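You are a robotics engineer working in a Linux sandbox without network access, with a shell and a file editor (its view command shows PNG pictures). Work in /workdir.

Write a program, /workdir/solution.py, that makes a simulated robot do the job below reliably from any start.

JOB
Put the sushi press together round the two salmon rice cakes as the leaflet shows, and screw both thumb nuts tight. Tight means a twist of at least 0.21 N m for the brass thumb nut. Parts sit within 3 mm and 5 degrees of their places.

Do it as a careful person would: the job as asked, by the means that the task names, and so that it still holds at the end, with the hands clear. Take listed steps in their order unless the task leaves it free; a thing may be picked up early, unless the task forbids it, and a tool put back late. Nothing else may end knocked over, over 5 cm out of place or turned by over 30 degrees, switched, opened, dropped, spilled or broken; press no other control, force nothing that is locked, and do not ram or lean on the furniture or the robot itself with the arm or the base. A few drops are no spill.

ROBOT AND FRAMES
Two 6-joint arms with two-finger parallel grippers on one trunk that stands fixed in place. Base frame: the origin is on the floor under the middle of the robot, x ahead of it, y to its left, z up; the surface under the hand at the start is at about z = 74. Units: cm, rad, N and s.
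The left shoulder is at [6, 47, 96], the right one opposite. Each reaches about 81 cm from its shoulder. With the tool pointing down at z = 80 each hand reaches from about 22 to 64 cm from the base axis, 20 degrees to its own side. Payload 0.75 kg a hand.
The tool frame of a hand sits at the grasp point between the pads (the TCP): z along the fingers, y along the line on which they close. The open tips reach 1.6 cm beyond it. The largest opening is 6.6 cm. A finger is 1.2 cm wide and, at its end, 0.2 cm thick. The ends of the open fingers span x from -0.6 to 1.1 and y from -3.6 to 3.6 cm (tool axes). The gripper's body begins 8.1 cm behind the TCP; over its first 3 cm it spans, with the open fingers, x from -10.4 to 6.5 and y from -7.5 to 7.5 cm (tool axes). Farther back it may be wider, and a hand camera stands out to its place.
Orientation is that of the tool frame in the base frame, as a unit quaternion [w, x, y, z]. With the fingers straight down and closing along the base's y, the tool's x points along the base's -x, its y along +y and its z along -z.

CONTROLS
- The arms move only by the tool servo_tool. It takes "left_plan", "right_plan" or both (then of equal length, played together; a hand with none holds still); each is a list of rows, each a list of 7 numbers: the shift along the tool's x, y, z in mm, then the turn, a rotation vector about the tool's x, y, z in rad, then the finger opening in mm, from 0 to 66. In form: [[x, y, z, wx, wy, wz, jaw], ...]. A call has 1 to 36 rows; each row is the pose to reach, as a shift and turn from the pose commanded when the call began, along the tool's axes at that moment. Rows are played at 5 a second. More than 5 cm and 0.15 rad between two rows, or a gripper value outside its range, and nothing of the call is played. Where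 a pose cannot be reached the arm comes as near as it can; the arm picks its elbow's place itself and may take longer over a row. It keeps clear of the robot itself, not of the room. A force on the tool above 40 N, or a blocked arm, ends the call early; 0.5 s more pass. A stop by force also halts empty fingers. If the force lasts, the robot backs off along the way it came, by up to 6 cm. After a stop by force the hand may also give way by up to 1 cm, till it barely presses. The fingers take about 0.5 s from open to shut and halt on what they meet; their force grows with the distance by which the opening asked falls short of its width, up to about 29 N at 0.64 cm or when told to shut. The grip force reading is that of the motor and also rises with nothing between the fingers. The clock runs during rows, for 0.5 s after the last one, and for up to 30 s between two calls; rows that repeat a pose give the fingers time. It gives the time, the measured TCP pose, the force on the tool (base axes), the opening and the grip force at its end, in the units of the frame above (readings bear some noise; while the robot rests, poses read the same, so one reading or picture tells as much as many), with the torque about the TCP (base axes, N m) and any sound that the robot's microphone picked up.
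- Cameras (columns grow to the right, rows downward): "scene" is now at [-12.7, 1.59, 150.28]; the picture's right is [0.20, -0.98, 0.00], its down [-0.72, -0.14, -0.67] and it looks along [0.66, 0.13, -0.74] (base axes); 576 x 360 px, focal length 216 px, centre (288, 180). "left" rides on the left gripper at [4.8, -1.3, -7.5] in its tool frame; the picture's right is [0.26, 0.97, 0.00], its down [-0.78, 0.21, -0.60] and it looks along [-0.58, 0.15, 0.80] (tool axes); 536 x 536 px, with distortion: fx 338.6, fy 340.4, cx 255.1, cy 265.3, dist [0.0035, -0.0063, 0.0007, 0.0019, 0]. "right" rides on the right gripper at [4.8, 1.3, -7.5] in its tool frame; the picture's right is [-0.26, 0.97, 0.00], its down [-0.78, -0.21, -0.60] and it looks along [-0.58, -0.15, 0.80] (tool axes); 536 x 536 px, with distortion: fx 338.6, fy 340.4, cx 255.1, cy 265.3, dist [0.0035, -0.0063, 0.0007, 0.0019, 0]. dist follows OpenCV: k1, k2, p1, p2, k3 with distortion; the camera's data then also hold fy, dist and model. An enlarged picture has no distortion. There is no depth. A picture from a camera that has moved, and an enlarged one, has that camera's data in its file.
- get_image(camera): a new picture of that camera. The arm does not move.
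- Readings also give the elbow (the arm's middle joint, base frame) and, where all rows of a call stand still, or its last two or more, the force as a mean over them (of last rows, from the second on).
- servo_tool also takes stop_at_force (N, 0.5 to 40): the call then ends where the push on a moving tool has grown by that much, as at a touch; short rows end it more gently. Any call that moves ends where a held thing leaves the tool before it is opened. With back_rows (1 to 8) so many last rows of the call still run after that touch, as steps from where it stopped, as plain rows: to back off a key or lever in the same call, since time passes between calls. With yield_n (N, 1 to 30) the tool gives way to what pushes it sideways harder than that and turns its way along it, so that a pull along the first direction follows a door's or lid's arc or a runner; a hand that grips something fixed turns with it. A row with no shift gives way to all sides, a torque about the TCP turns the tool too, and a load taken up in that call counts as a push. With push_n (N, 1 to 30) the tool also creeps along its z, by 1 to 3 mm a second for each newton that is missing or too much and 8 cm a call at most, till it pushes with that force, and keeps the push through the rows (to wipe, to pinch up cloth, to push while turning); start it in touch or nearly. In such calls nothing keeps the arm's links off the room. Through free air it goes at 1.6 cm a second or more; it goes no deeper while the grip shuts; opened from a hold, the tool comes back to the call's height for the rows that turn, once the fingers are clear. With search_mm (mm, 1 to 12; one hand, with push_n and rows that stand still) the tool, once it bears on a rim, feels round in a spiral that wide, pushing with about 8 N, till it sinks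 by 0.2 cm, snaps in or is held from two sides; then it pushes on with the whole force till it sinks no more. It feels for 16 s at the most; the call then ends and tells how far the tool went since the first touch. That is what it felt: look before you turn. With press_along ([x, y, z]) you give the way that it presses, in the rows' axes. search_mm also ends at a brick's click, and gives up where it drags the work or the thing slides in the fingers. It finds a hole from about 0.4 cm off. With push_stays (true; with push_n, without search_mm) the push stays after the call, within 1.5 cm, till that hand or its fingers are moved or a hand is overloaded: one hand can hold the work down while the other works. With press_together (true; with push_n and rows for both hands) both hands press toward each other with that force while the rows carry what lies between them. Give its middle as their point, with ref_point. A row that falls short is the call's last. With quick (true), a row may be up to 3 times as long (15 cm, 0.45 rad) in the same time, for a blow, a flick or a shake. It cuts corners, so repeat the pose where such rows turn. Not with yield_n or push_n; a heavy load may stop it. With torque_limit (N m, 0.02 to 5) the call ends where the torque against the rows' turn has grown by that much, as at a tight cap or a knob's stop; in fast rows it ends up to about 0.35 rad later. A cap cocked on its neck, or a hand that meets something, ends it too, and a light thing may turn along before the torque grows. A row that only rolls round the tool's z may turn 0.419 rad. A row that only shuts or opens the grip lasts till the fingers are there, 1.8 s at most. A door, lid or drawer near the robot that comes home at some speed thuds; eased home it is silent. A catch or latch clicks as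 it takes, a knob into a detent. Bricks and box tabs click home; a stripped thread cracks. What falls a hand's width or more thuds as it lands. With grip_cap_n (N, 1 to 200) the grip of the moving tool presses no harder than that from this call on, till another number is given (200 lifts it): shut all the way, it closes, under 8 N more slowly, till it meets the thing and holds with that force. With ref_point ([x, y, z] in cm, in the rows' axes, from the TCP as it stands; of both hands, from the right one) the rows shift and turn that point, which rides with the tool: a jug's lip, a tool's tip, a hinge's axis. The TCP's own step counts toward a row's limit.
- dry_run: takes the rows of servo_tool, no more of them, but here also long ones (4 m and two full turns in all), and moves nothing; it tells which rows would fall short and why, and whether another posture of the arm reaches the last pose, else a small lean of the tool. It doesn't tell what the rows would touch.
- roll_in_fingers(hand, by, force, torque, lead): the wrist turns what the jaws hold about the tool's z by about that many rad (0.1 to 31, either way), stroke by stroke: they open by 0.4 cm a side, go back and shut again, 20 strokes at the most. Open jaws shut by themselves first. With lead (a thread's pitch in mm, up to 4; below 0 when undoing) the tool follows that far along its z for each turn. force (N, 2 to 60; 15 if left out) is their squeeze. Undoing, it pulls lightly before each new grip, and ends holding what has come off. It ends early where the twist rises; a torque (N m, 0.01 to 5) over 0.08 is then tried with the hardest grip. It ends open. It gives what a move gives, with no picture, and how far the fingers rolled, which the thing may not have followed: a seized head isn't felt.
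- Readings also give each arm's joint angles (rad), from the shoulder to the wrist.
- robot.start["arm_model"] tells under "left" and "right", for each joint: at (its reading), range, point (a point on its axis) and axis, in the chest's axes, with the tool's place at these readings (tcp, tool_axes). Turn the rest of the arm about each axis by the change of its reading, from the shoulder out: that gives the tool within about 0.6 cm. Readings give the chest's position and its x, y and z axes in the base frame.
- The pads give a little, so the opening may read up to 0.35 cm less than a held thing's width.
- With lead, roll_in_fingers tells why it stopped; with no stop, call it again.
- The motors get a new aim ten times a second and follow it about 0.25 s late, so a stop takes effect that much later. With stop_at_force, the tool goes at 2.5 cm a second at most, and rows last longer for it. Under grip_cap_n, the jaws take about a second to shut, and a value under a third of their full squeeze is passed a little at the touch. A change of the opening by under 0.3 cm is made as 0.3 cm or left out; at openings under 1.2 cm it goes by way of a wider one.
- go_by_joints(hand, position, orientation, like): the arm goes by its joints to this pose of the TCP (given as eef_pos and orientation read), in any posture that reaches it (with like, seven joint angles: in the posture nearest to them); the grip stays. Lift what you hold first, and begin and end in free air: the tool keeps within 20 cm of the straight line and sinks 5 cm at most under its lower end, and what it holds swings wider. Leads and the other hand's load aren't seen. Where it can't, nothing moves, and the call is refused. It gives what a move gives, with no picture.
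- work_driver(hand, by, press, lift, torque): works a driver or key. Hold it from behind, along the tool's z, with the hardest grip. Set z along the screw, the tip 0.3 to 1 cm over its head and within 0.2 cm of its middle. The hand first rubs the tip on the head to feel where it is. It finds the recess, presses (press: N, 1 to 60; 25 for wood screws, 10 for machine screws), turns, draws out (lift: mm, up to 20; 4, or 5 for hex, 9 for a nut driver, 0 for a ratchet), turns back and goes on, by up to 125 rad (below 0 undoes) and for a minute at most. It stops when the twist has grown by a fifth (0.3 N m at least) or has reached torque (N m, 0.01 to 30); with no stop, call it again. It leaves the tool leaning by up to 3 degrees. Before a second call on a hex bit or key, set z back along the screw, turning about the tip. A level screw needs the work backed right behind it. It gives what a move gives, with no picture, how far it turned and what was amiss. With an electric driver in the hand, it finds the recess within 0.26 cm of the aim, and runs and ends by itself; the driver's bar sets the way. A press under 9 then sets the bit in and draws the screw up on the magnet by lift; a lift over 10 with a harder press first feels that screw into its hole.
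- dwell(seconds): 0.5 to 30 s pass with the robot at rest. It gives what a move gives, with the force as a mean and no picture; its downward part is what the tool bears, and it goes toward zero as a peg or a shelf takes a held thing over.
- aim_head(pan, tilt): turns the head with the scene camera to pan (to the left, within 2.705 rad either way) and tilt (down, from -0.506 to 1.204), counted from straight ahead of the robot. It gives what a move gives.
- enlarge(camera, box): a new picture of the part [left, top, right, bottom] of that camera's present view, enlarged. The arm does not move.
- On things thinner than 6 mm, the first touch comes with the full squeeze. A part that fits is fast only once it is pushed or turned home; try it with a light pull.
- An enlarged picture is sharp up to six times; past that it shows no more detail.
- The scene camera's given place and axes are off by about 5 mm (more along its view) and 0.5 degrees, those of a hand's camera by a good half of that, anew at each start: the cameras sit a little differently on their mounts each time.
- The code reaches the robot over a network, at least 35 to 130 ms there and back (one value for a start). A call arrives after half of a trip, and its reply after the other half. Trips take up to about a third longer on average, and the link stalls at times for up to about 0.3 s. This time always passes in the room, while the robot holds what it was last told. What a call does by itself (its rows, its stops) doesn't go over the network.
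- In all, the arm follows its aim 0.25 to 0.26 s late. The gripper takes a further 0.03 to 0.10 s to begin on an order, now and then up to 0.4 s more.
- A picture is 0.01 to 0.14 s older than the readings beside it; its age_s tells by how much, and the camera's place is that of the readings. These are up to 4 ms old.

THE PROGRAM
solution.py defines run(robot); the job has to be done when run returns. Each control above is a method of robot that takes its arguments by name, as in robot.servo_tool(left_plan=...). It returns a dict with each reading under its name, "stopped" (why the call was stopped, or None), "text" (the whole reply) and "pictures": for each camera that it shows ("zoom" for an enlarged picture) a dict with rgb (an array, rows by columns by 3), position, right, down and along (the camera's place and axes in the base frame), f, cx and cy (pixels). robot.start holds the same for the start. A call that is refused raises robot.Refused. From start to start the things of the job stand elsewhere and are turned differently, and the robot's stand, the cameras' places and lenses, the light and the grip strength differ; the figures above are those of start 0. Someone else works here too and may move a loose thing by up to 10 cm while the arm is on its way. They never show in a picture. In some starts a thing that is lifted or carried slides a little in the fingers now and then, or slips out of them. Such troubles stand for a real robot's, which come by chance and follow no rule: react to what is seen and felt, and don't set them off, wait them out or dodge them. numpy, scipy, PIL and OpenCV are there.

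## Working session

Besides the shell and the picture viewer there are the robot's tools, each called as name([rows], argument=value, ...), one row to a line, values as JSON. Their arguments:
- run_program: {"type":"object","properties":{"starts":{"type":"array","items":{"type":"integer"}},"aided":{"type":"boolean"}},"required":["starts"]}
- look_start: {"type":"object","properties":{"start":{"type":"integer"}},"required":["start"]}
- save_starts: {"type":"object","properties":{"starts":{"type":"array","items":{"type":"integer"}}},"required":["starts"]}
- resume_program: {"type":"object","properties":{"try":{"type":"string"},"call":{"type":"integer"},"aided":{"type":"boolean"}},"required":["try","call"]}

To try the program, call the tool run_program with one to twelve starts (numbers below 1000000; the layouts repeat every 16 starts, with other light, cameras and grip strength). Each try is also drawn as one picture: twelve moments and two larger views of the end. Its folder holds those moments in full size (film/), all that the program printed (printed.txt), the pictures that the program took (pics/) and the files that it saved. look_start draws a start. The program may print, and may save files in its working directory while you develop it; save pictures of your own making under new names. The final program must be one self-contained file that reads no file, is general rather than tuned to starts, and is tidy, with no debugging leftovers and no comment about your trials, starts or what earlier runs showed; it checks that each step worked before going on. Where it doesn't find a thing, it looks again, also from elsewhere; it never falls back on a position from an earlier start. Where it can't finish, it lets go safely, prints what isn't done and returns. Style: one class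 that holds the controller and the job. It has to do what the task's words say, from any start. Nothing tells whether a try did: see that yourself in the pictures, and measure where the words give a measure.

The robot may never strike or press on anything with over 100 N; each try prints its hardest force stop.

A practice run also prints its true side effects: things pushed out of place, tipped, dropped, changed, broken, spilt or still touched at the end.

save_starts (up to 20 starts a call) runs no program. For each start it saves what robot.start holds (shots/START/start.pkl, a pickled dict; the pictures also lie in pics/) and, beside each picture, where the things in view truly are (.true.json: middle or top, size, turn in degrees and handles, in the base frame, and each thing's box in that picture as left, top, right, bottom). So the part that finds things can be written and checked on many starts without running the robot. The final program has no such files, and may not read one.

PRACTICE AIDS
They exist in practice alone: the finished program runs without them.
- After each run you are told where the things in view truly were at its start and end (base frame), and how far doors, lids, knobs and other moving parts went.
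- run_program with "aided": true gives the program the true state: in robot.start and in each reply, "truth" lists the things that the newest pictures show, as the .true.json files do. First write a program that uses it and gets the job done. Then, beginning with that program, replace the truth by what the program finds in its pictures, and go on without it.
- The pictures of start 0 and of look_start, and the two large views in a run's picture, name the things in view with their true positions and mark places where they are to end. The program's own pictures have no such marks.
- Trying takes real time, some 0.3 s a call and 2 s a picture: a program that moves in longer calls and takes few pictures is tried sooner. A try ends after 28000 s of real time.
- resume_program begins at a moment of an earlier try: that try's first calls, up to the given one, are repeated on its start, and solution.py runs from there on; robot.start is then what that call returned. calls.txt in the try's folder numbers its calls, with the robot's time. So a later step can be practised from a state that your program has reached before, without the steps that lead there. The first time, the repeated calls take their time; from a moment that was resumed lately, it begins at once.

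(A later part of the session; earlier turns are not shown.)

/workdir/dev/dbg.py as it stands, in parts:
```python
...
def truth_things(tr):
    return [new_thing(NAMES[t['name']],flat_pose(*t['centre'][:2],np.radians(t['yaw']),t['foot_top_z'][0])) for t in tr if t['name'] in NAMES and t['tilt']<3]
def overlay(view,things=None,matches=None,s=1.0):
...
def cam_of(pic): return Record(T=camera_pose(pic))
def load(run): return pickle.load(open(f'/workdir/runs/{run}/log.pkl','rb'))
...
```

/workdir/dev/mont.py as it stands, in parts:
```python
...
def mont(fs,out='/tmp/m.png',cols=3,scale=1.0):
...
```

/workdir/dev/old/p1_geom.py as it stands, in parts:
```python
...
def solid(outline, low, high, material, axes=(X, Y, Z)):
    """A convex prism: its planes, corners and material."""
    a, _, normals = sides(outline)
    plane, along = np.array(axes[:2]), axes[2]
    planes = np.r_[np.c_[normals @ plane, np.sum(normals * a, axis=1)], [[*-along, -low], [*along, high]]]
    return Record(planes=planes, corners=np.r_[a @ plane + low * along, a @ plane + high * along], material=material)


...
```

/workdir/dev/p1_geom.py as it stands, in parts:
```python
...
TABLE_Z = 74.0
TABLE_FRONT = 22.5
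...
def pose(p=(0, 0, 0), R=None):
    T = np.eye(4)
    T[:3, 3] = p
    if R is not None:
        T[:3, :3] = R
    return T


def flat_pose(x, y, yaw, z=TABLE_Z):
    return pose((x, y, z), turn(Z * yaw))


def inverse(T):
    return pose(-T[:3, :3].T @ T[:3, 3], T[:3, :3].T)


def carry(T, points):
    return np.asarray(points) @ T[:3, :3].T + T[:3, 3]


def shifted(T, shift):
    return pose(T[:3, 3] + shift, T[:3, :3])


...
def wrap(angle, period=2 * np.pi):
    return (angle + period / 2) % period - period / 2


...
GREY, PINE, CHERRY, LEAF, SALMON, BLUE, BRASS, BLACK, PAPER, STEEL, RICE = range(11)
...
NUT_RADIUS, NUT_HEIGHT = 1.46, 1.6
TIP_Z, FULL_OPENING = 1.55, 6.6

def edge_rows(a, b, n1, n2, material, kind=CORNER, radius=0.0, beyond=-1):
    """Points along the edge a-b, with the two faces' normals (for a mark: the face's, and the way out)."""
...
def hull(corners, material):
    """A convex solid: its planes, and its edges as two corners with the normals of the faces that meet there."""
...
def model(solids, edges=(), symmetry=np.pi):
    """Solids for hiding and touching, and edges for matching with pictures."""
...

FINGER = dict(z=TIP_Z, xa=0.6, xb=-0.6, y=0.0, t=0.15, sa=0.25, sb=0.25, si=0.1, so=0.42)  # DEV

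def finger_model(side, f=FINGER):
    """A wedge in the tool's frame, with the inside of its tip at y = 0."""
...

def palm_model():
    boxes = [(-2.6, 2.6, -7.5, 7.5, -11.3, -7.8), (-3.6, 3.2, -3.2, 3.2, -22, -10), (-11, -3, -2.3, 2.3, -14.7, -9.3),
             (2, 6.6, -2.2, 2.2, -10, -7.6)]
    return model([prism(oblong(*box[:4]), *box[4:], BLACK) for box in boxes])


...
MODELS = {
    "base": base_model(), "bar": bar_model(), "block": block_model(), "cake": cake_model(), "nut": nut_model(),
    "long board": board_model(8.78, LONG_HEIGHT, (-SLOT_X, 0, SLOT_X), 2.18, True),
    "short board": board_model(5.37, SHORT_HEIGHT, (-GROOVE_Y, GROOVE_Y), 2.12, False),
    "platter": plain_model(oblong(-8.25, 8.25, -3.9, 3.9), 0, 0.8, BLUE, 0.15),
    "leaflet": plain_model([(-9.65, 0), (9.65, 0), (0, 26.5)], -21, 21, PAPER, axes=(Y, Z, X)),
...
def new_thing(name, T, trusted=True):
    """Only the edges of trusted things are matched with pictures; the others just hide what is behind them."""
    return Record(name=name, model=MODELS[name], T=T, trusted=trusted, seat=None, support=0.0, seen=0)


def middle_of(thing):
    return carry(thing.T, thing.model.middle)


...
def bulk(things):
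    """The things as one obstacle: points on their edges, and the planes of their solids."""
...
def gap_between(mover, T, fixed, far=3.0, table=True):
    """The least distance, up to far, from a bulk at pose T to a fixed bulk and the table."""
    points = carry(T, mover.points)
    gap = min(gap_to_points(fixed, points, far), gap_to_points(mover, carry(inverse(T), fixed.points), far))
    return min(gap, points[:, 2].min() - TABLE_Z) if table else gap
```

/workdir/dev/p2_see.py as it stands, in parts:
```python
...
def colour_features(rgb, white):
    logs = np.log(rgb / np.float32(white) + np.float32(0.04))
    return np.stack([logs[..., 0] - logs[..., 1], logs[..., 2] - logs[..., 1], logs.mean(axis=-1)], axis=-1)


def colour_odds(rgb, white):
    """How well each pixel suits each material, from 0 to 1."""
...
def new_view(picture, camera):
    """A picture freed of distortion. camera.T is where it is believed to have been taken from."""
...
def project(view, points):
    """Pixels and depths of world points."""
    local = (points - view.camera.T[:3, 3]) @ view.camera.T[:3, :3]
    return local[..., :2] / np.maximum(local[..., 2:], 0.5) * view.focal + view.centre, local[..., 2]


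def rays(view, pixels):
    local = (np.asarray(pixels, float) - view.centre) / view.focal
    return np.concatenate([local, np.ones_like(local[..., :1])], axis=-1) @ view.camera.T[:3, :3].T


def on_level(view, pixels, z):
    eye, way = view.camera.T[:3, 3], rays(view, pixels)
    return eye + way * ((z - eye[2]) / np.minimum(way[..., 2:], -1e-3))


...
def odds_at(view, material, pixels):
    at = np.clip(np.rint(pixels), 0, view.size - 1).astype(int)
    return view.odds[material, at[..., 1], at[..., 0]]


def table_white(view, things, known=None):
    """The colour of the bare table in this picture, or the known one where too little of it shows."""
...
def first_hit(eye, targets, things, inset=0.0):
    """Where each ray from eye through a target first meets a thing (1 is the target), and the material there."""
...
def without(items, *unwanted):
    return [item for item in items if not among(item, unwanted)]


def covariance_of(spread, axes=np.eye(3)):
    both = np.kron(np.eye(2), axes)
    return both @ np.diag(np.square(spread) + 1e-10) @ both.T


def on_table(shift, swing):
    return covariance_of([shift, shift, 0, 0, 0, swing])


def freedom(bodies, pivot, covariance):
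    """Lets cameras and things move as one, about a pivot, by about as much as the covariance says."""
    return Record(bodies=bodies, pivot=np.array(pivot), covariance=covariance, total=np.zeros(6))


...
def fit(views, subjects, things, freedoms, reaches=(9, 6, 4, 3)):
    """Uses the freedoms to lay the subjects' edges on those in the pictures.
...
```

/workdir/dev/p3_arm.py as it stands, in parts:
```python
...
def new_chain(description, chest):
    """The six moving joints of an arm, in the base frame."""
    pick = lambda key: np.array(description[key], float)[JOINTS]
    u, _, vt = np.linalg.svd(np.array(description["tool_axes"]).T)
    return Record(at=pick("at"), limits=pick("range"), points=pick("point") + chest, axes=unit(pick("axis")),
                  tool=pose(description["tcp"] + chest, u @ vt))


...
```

View /tmp/m.png

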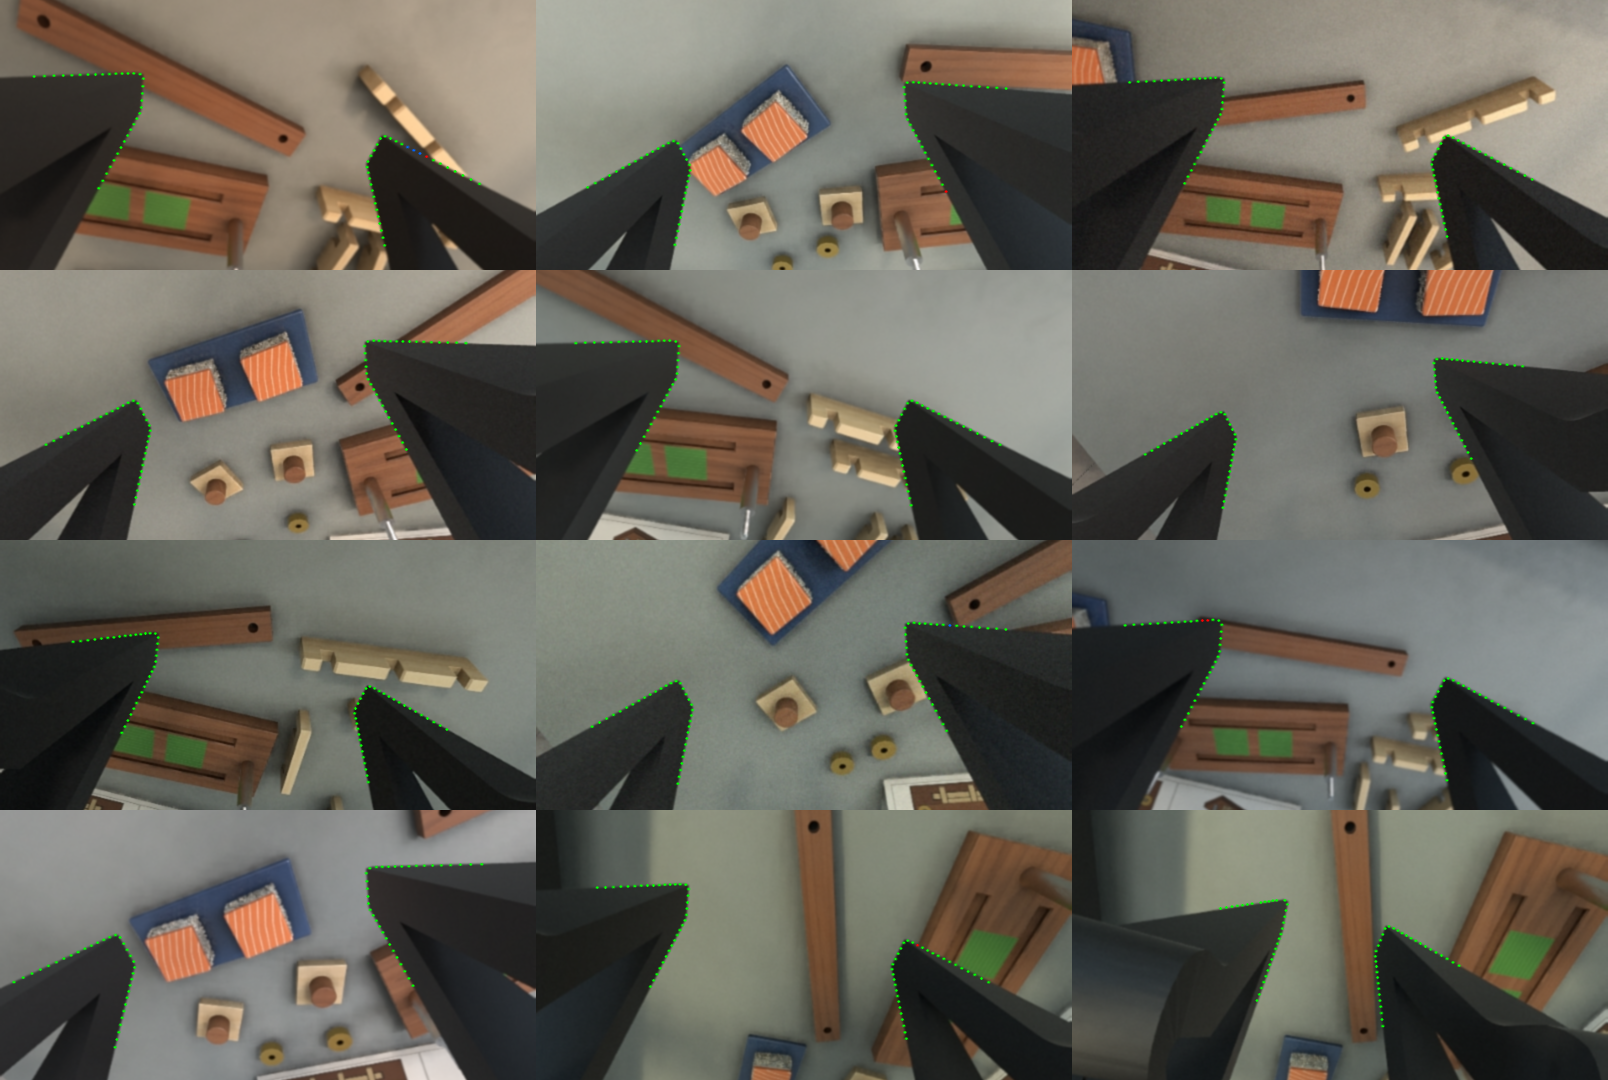

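```bash
cd /workdir/dev; export OMP_NUM_THREADS=1 OPENBLAS_NUM_THREADS=1
python3 - <<'EOF'
import re
s=open('p1_geom.py').read()
a=s.index('FINGER = dict'); b=s.index('def palm_model')
s=s[:a]+'''def finger_model(side):
    """A wedge in the tool's frame, with the inside of its tip at y = 0."""
    def section(back):
        return [(x, side * y, TIP_Z - back) for x in (TIP_X - 0.495 - 0.36 * back, TIP_X + 0.495 + 0.188 * back)
                for y in (0.1 * back, 0.176 + 0.484 * back)]

    root = [(x, side * y, TIP_Z - 9) for x in (-3, 3) for y in (0.9, 2.7)]
    return model([hull(section(0) + section(4.8), BLACK), hull(section(4.8) + root, BLACK)],
                 [edge_rows(*edge, BLACK) for edge in hull(section(0) + section(2.5), BLACK).edges
                  if max(edge[0][2], edge[1][2]) > 0])


'''+s[b:]
s=s.replace("TIP_Z, FULL_OPENING = 1.55, 6.6","TIP_X, TIP_Z, FULL_OPENING = 0.39, 1.49, 6.6")
open('p1_geom.py','w').write(s)
EOF
cat > p3_find.py <<'EOF'
from p2_see import *  # DEV
# ---------------------------------------------------------------- finding things

WANTED = {"leaflet": 1, "base": 1, "bar": 1, "platter": 1, "cake": 2, "block": 2, "long board": 2, "short board": 3, "nut": 2}


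def resting_pose(shape, R, level=TABLE_Z):
    """The pose of a model turned by R, with its middle over the origin and its lowest point on the level."""
    middle = R @ shape.middle
    return pose((-middle[0], -middle[1], level - np.min(shape.skin @ R[2])), R)


def silhouette(view, things, corner=(0, 0), size=None):
    """The material that the things show in each pixel of a window, and -1 elsewhere."""
    picture = np.full(tuple(view.size if size is None else size)[::-1], -1, np.int16)
    solids = [(carry(thing.T, solid.corners), solid.material) for thing in things for solid in thing.model.solids]
    for corners, material in sorted(solids, key=lambda solid: solid[0][:, 2].max()):
        outline = cv2.convexHull(np.rint((project(view, corners)[0] - corner) * 16).astype(np.int32))
        cv2.fillConvexPoly(picture, outline, int(material), cv2.LINE_8, 4)
    return picture


def on_work_area(points):
    return (points[..., 0] > TABLE_FRONT) & (points[..., 0] < 88) & (np.abs(points[..., 1] - 5) < 58)


def likely_places(view, name, rest, known, count):
    """Poses of a thing, resting as given, whose silhouettes suit the colours that the known things leave over."""
    shape = MODELS[name]
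    covered = silhouette(view, known)
    free = cv2.erode(np.uint8(covered < 0), np.ones((3, 3), np.uint8)) > 0
    colours = [m for m in dict.fromkeys(shape.materials) if m < STEEL]
    rows, columns = np.nonzero((view.odds[colours].sum(axis=0) > 0.6) & free)
    level = carry(rest, shape.middle)[2]
    spots = on_level(view, np.c_[columns, rows], level)
    cell = 20.0 if name == "leaflet" else 8.0
    cells, sizes = np.unique(np.rint(spots[on_work_area(spots), :2] / cell), axis=0, return_counts=True)
    margin = 200
    padded = {m: np.pad(np.where(free, view.odds[m], 0.5 * (covered != m)), margin).astype(np.float32) for m in colours}
    around = np.pad(view.odds[colours].sum(axis=0) * free, margin).astype(np.float32)
    period = shape.symmetry if rest[2, 2] > 0.9 else 2 * np.pi
    yaws = np.arange(0, period + 1e-3, min(0.2, 0.9 / shape.reach))
    places = []
    for x, y in cells[sizes > 12] * cell:
        centre, depth = project(view, np.array([x, y, level]))
        half, slack = (int(size * view.focal[0] / depth) + 4 for size in (shape.reach, 0.6 * cell))
        corner = np.rint(centre).astype(int) - half
        left, top = corner - slack + margin
        window = np.s_[top:top + 2 * (half + slack) + 1, left:left + 2 * (half + slack) + 1]
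        if min(left, top) < 0 or around[window].shape != (2 * (half + slack) + 1,) * 2:
            continue
        for yaw in yaws:
            T = flat_pose(x, y, yaw, 0) @ rest
            drawn = silhouette(view, [new_thing(name, T)], corner, (2 * half + 1,) * 2)
            rim = np.float32(cv2.dilate(np.uint8(drawn >= 0), np.ones((7, 7), np.uint8)) & (drawn < 0))
            score = sum(cv2.matchTemplate(padded[m][window], np.float32(drawn == m), cv2.TM_CCORR) for m in colours)
            score = score / np.isin(drawn, colours).sum() - 0.5 * cv2.matchTemplate(around[window], rim, cv2.TM_CCORR) / rim.sum()
            _, best, _, at = cv2.minMaxLoc(score)
            spot = on_level(view, centre + at - slack, level)
            if best > 0.35 and on_work_area(spot):
                places.append((best, shifted(T, spot - (x, y, level))))
    chosen = []
    for _, T in sorted(places, key=lambda place: -place[0]):
        if len(chosen) < count and all(mismatch(shape, T, other) > 1.5 for other in chosen):
            chosen.append(T)
    return chosen


def like_poses(shape, T):
    """The poses in which a thing looks the same as at T."""
    return [T @ flat_pose(0, 0, yaw, 0) for yaw in np.arange(0, 6.2, shape.symmetry or np.pi / 12)]


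def nearest_like(shape, goal, T):
    """Of the poses that look like the goal, the one nearest to T."""
    R = goal[:3, :3].T @ T[:3, :3]
    yaw = np.arctan2(R[1, 0] - R[0, 1], R[0, 0] + R[1, 1])
    return goal @ flat_pose(0, 0, yaw - wrap(yaw, shape.symmetry) if shape.symmetry else yaw, 0)


def mismatch(shape, T, goal):
    """How far the farthest point of a thing at T is from where it would be at the goal."""
    return np.linalg.norm(carry(T, shape.skin) - carry(nearest_like(shape, goal, T), shape.skin), axis=1).max()


def colour_share(view, thing, things):
    """How well the pixels in which the thing should show suit its colours."""
    rows, columns = np.nonzero(silhouette(view, [thing])[::2, ::2] >= 0)
    pixels, eye = 2 * np.c_[columns, rows], view.camera.T[:3, 3]
    targets = eye + rays(view, pixels)
    reach, material = first_hit(eye, targets, [thing], 0.08)
    shown = (reach < first_hit(eye, targets, without(things, thing))[0]) & (material < STEEL)
    return odds_at(view, material[shown], pixels[shown]).mean() if shown.any() else 0.0


def find(name, rests, views, known, count):
    """Up to count things of this kind that show in the views (the first is the widest) besides the known ones."""
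    found = []
    while len(found) < count:
        tried = []
        for rest in rests:
            for T in likely_places(views[0], name, rest, known + found, 5):
                thing = new_thing(name, T)
                things = known + found + [thing]
                fit(views, [thing], things, [freedom([thing], middle_of(thing), on_table(1.0, 0.2))], (8, 5, 3))
                merit = thing.support * colour_share(views[0], thing, things)
                if thing.seen > 10 and (len(things) == 1 or gap_between(bulk([thing]), np.eye(4), bulk(things[:-1]), 1, False) > -0.4):
                    tried.append((merit, thing))
        merit, thing = max(tried, key=lambda entry: entry[0], default=(0, None))
        DEBUG.append((name, [round(m, 2) for m, _ in tried]))  # DEV
        if merit < 0.35:
            break
        found.append(thing)
    return found


DEBUG = []  # DEV
EOF
cat > t_find.py <<'EOF'
from dbg import *
from p3_find import *
import sys,time
ims=[]
for s in map(int,sys.argv[1:]):
    L=load(f'006_start{s}')
    tr=truth_things([r['truth'] for n,k,r in L if n=='get_image'][0])
    pics=[r['pictures']['zoom'] for n,k,r in L if n=='enlarge'][:4]
    cam=cam_of(pics[0]); vs=[new_view(p,cam) for p in pics]
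    white=table_white(vs[0],[])
    for v in vs: v.odds=colour_odds(v.rgb,table_white(v,[],white))
    known=[]; t0=time.time(); DEBUG.clear()
    for name,n in WANTED.items():
        rests=[resting_pose(MODELS[name],np.eye(3),74.8 if name=='cake' else 74)]
        known+=find(name,rests,vs,known,n)
    fr=[freedom([cam],cam.T[:3,3],covariance_of([.6]*3+[.009]*3))]+[freedom([t],middle_of(t),on_table(1,.1)) for t in known]
    m=fit(vs,known,known,fr,(5,3,3))
    print(s,len(known),round(time.time()-t0,1),DEBUG)
    print('  ',[(t.name[:5],round(min([mismatch(t.model,t.T,u.T) for u in tr if u.name==t.name],default=-1),1),round(t.support,2)) for t in known])
    ims.append(overlay(vs[0],None,m))
mont(ims,cols=3)
EOF
python3 t_find.py 16 17 18 19 20 21 22 23 | sed 's/np.float64//g;s/np.float32//g'
python3 - <<'EOF'
import pickle,numpy as np
from p3_arm import *
r=pickle.load(open('/workdir/shots/0/start.pkl','rb'))
for h in('left','right'):
    c=new_chain(r['arm_model'][h],np.array(r['chest position'])); print(carry(inverse(c.tool),c.points[4:]).round(2),(c.axes[5]@c.tool[:3,:3]).round(3),c.limits.T,c.points[:2])
EOF
```

```text
16 14 17.6 [('leaflet', [(0.16), (0.15), (0.66), (0.16), (0.34)]), ('base', [(0.83), (0.83), (0.81), (0.83), (0.8)]), ('bar', [(0.95), (0.65), (0.61), (0.93), (0.93)]), ('platter', [(0.31)]), ('cake', [(0.86), (0.86), (0.81), (0.83), (0.82)]), ('cake', [(0.83), (0.81), (0.82)]), ('block', [(0.87), (0.91), (0.73), (0.88), (0.53)]), ('block', [(0.87), (0.73), (0.82)]), ('long board', [(0.9), (0.86), (0.42), (0.48), (0.49)]), ('long board', [(0.86), (0.42), (0.48), (0.88), (0.45)]), ('short board', [(0.9), (0.89), (0.81), (0.88), (0.2)]), ('short board', [(0.89), (0.81), (0.88), (0.2), (0.74)]), ('short board', [(0.81), (0.25)]), ('nut', [(0.94)]),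 ('nut', [(0.85)])]
   [('leafl', -1, (0.94)), ('base', (1.2), (0.98)), ('bar', (1.1), (1.0)), ('cake', (1.0), (0.97)), ('cake', (0.9), (1.0)), ('block', (1.0), (0.98)), ('block', (0.9), (0.91)), ('long ', (1.3), (0.97)), ('long ', (1.5), (0.97)), ('short', (1.4), (0.92)), ('short', (1.3), (0.96)), ('short', (1.4), (0.88)), ('nut', (1.1), (0.94)), ('nut', (1.0), (0.97))]
17 13 19.9 [('leaflet', [(0.68), (0.68), (0.68), (0.68), (0.68)]), ('base', [(0.91), (0.91), (0.91), (0.91), (0.91)]), ('bar', [(0.97), (0.97), (0.57), (0.43), (0.56)]), ('platter', [(0.38), (0.19)]), ('cake', []), ('block', [(0.87), (0.85), (0.85), (0.84), (0.46)]), ('block', [(0.85), (0.85), (0.86), (0.0), (0.0)]), ('long board', [(0.92), (0.93), (0.92), (0.42), (0.93)]), ('long board', [(0.92), (0.92), (0.43), (0.44), (0.35)]), ('short board', [(0.89), (0.84), (0.87), (0.91), (0.83)]), ('short board', [(0.84), (0.87), (0.83), (0.86), (0.24)]), ('short board', [(0.84), (0.83), (0.84), (0.82), (0.33)]), ('nut', [(0.86), (0.79)]), ('nut', [(0.79)])]
   [('leafl', -1, (0.98)), ('base', (0.7), (0.99)), ('bar', (0.7), (1.0)), ('platt', -1, (0.76)), ('block', (0.6), (0.93)), ('block', (0.6), (0.91)), ('long ', (0.8), (0.99)), ('long ', (0.7), (0.98)), ('short', (0.7), (0.95)), ('short', (0.8), (0.97)), ('short', (0.8), (0.93)), ('nut', (0.5), (0.97)), ('nut', (0.6), (1.0))]
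18 13 18.3 [('leaflet', [(0.65), (0.65), (0.65), (0.65), (0.65)]), ('base', [(0.92), (0.92), (0.92), (0.92), (0.92)]), ('bar', [(0.98), (0.98), (0.52), (0.55), (0.48)]), ('platter', [(0.39), (0.4), (0.39)]), ('cake', [(0.0), (0.0), (0.0), (0.0)]), ('block', [(0.91), (0.89), (0.9), (0.88), (0.91)]), ('block', [(0.89), (0.88), (0.91), (0.5), (0.0)]), ('long board', [(0.65), (0.69), (0.7), (0.26), (0.26)]), ('long board', [(0.9), (0.9), (0.28), (0.89), (0.24)]), ('short board', [(0.87), (0.93), (0.79), (0.94), (0.23)]), ('short board', [(0.87), (0.79), (0.79), (0.82), (0.85)]), ('short board', [(0.79), (0.79), (0.82)]), ('nut', [(0.83), (0.76)]), ('nut', [(0.76)])]
   [('leafl', -1, (0.95)), ('base', (0.4), (0.99)), ('bar', (0.3), (1.0)), ('platt', (0.5), (0.77)), ('block', (0.4), (0.99)), ('block', (0.4), (0.96)), ('long ', (0.2), (0.96)), ('long ', (0.2), (0.93)), ('short', (0.3), (0.96)), ('short', (0.2), (0.92)), ('short', (0.3), (0.9)), ('nut', (0.4), (1.0)), ('nut', (0.3), (1.0))]
19 14 18.3 [('leaflet', [(0.68), (0.68), (0.68), (0.68), (0.68)]), ('base', [(0.92), (0.92), (0.92), (0.92), (0.92)]), ('bar', [(0.97), (0.59), (0.97), (0.97), (0.43)]), ('platter', [(0.27)]), ('cake', [(0.87), (0.87), (0.85), (0.83), (0.67)]), ('cake', [(0.87), (0.85), (0.31), (0.58), (0.34)]), ('block', [(0.87), (0.88), (0.84), (0.81), (0.89)]), ('block', [(0.88), (0.81), (0.77), (0.53), (0.19)]), ('long board', [(0.96), (0.98), (0.96), (0.59), (0.29)]), ('long board', [(0.96), (0.96), (0.29), (0.28)]), ('short board', [(0.86), (0.86), (0.91), (0.92), (0.89)]), ('short board', [(0.86), (0.86)]), ('short board', [(0.86)]), ('nut', [(0.92), (0.94)]), ('nut', [(0.92)])]
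   [('leafl', -1, (0.94)), ('base', (0.5), (0.98)), ('bar', (0.4), (1.0)), ('cake', (0.4), (0.99)), ('cake', (0.4), (0.98)), ('block', (0.5), (0.92)), ('block', (0.4), (0.89)), ('long ', (0.5), (0.99)), ('long ', (0.4), (0.98)), ('short', (0.4), (0.93)), ('short', (0.4), (0.87)), ('short', (0.4), (0.9)), ('nut', (0.4), (1.0)), ('nut', (0.4), (1.0))]
20 15 16.6 [('leaflet', [(0.55), (0.64), (0.63), (0.62), (0.63)]), ('base', [(0.85), (0.86), (0.85), (0.85), (0.82)]), ('bar', [(0.93), (0.67), (0.93), (0.83), (0.93)]), ('platter', [(0.35), (0.35), (0.35), (0.35), (0.35)]), ('cake', [(0.83), (0.84), (0.0), (0.0), (0.03)]), ('cake', [(0.83), (0.0), (0.03), (0.01), (0.0)]), ('block', [(0.96), (0.89), (0.94), (0.87), (0.51)]), ('block', [(0.89), (0.87), (0.51)]), ('long board', [(0.91), (0.89), (0.89), (0.91), (0.39)]), ('long board', [(0.92), (0.92), (0.92), (0.92), (0.4)]), ('short board', [(0.91), (0.94), (0.95), (0.92), (0.95)]), ('short board', [(0.91), (0.94), (0.92), (0.89), (0.93)]), ('short board', [(0.91), (0.92), (0.89), (0.93), (0.9)]), ('nut', [(0.87), (0.89)]), ('nut', [(0.87)])]
   [('leafl', -1, (0.93)), ('base', (0.6), (0.98)), ('bar', (0.5), (1.0)), ('platt', -1, (0.92)), ('cake', (0.7), (1.0)), ('cake', (0.7), (1.0)), ('block', (0.7), (0.98)), ('block', (0.6), (0.97)), ('long ', (0.5), (0.96)), ('long ', (0.5), (0.95)), ('short', (0.4), (0.96)), ('short', (0.5), (0.99)), ('short', (0.5), (0.92)), ('nut', (0.7), (1.0)), ('nut', (0.8), (1.0))]
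21 14 16.7 [('leaflet', [(0.62), (0.62), (0.51), (0.55), (0.59)]), ('base', [(0.87), (0.86), (0.86), (0.87), (0.86)]), ('bar', [(0.92), (0.92), (0.67), (0.92), (0.92)]), ('platter', [(0.33), (0.33), (0.33), (0.05)]), ('cake', [(0.92), (0.92), (0.92), (0.66), (0.46)]), ('cake', [(0.92), (0.46), (0.92)]), ('block', [(0.95), (0.83), (0.92), (0.8), (0.93)]), ('block', [(0.83), (0.8), (0.81), (0.83)]), ('long board', [(0.96), (0.98), (0.47), (0.48), (0.43)]), ('long board', [(0.96), (0.43), (0.47), (0.36), (0.4)]), ('short board', [(0.91), (0.88), (0.93), (0.42), (0.87)]), ('short board', [(0.91), (0.88), (0.87), (0.81), (0.87)]), ('short board', [(0.88), (0.81), (0.89)]), ('nut', [(0.88), (0.9)]), ('nut', [(0.88)])]
   [('leafl', -1, (0.93)), ('base', (0.9), (0.99)), ('bar', (0.9), (1.0)), ('cake', (0.8), (0.92)), ('cake', (0.8), (0.98)), ('block', (0.9), (0.96)), ('block', (0.9), (0.86)), ('long ', (0.9), (0.98)), ('long ', (0.8), (0.96)), ('short', (0.8), (0.93)), ('short', (0.8), (0.91)), ('short', (0.9), (0.9)), ('nut', (0.9), (0.97)), ('nut', (0.9), (0.97))]
22 13 15.8 [('leaflet', [(0.6), (0.51), (0.39), (0.4), (0.4)]), ('base', [(0.91), (0.91), (0.91), (0.91), (0.91)]), ('bar', [(0.97), (0.97), (0.55), (0.48), (0.97)]), ('platter', [(0.36), (0.36), (0.37), (0.14), (0.18)]), ('cake', []), ('block', [(0.88), (0.91), (0.91), (0.9), (0.81)]), ('block', [(0.88), (0.81), (0.89), (0.0), (0.0)]), ('long board', [(0.9), (0.96), (0.91), (0.96), (0.43)]), ('long board', [(0.9), (0.91), (0.46), (0.43), (0.9)]), ('short board', [(0.88), (0.87), (0.9), (0.87), (0.9)]), ('short board', [(0.88), (0.87), (0.87), (0.9), (0.4)]), ('short board', [(0.89)]), ('nut', [(0.82), (0.84)]), ('nut', [(0.82)])]
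   [('leafl', -1, (0.89)), ('base', (0.6), (0.98)), ('bar', (0.7), (1.0)), ('platt', (0.8), (0.77)), ('block', (0.7), (0.98)), ('block', (0.7), (0.95)), ('long ', (0.6), (0.99)), ('long ', (0.6), (0.95)), ('short', (0.5), (0.94)), ('short', (0.5), (0.93)), ('short', (0.4), (0.96)), ('nut', (0.7), (1.0)), ('nut', (0.7), (1.0))]
23 15 14.0 [('leaflet', [(0.6), (0.6), (0.6), (0.6), (0.4)]), ('base', [(0.91), (0.91), (0.91), (0.91), (0.91)]), ('bar', [(0.97), (0.61), (0.97), (0.56), (0.49)]), ('platter', [(0.37), (0.37), (0.37)]), ('cake', [(0.86), (0.84), (0.04), (0.84), (0.05)]), ('cake', [(0.84), (0.84), (0.0), (0.12), (0.01)]), ('block', [(0.92), (0.93), (0.89), (0.86), (0.81)]), ('block', [(0.92), (0.89), (0.81), (0.17)]), ('long board', [(0.96), (0.92), (0.56), (0.33), (0.42)]), ('long board', [(0.92), (0.33), (0.42), (0.29), (0.92)]), ('short board', [(0.91), (0.92), (0.95), (0.95), (0.46)]), ('short board', [(0.91), (0.92), (0.46), (0.91), (0.91)]), ('short board', [(0.91), (0.92), (0.91), (0.34), (0.91)]), ('nut', [(0.86), (0.78)]), ('nut', [(0.78)])]
   [('leafl', -1, (0.95)), ('base', (0.9), (0.98)), ('bar', (0.8), (1.0)), ('platt', (0.7), (1.0)), ('cake', (0.7), (0.93)), ('cake', (0.8), (0.97)), ('block', (0.7), (0.97)), ('block', (0.9), (0.95)), ('long ', (0.7), (0.97)), ('long ', (0.8), (0.96)), ('short', (0.7), (1.0)), ('short', (0.8), (0.96)), ('short', (0.8), (0.9)), ('nut', (0.9), (1.0)), ('nut', (0.9), (1.0))]
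[[-1.000e-02  0.000e+00 -1.997e+01]
 [-0.000e+00  0.000e+00 -9.500e+00]] [-0.001  0.    -1.   ] [[-3.05433 -1.81514  0.03491 -3.05433 -1.8326  -3.05433]
 [ 3.05433  1.22173  3.10669  3.05433  2.19911  3.05433]] [[ 5.99 46.98 91.2 ]
 [ 5.99 46.98 96.  ]]
[[-1.000e-02 -0.000e+00 -1.997e+01]
 [ 0.000e+00 -0.000e+00 -9.500e+00]] [0.001 0.    1.   ] [[-3.05433 -1.81514  0.03491 -3.05433 -1.8326  -3.05433]
 [ 3.05433  1.22173  3.10669  3.05433  2.19911  3.05433]] [[  5.99 -47.02  91.19]
 [  5.99 -47.02  96.  ]]
```

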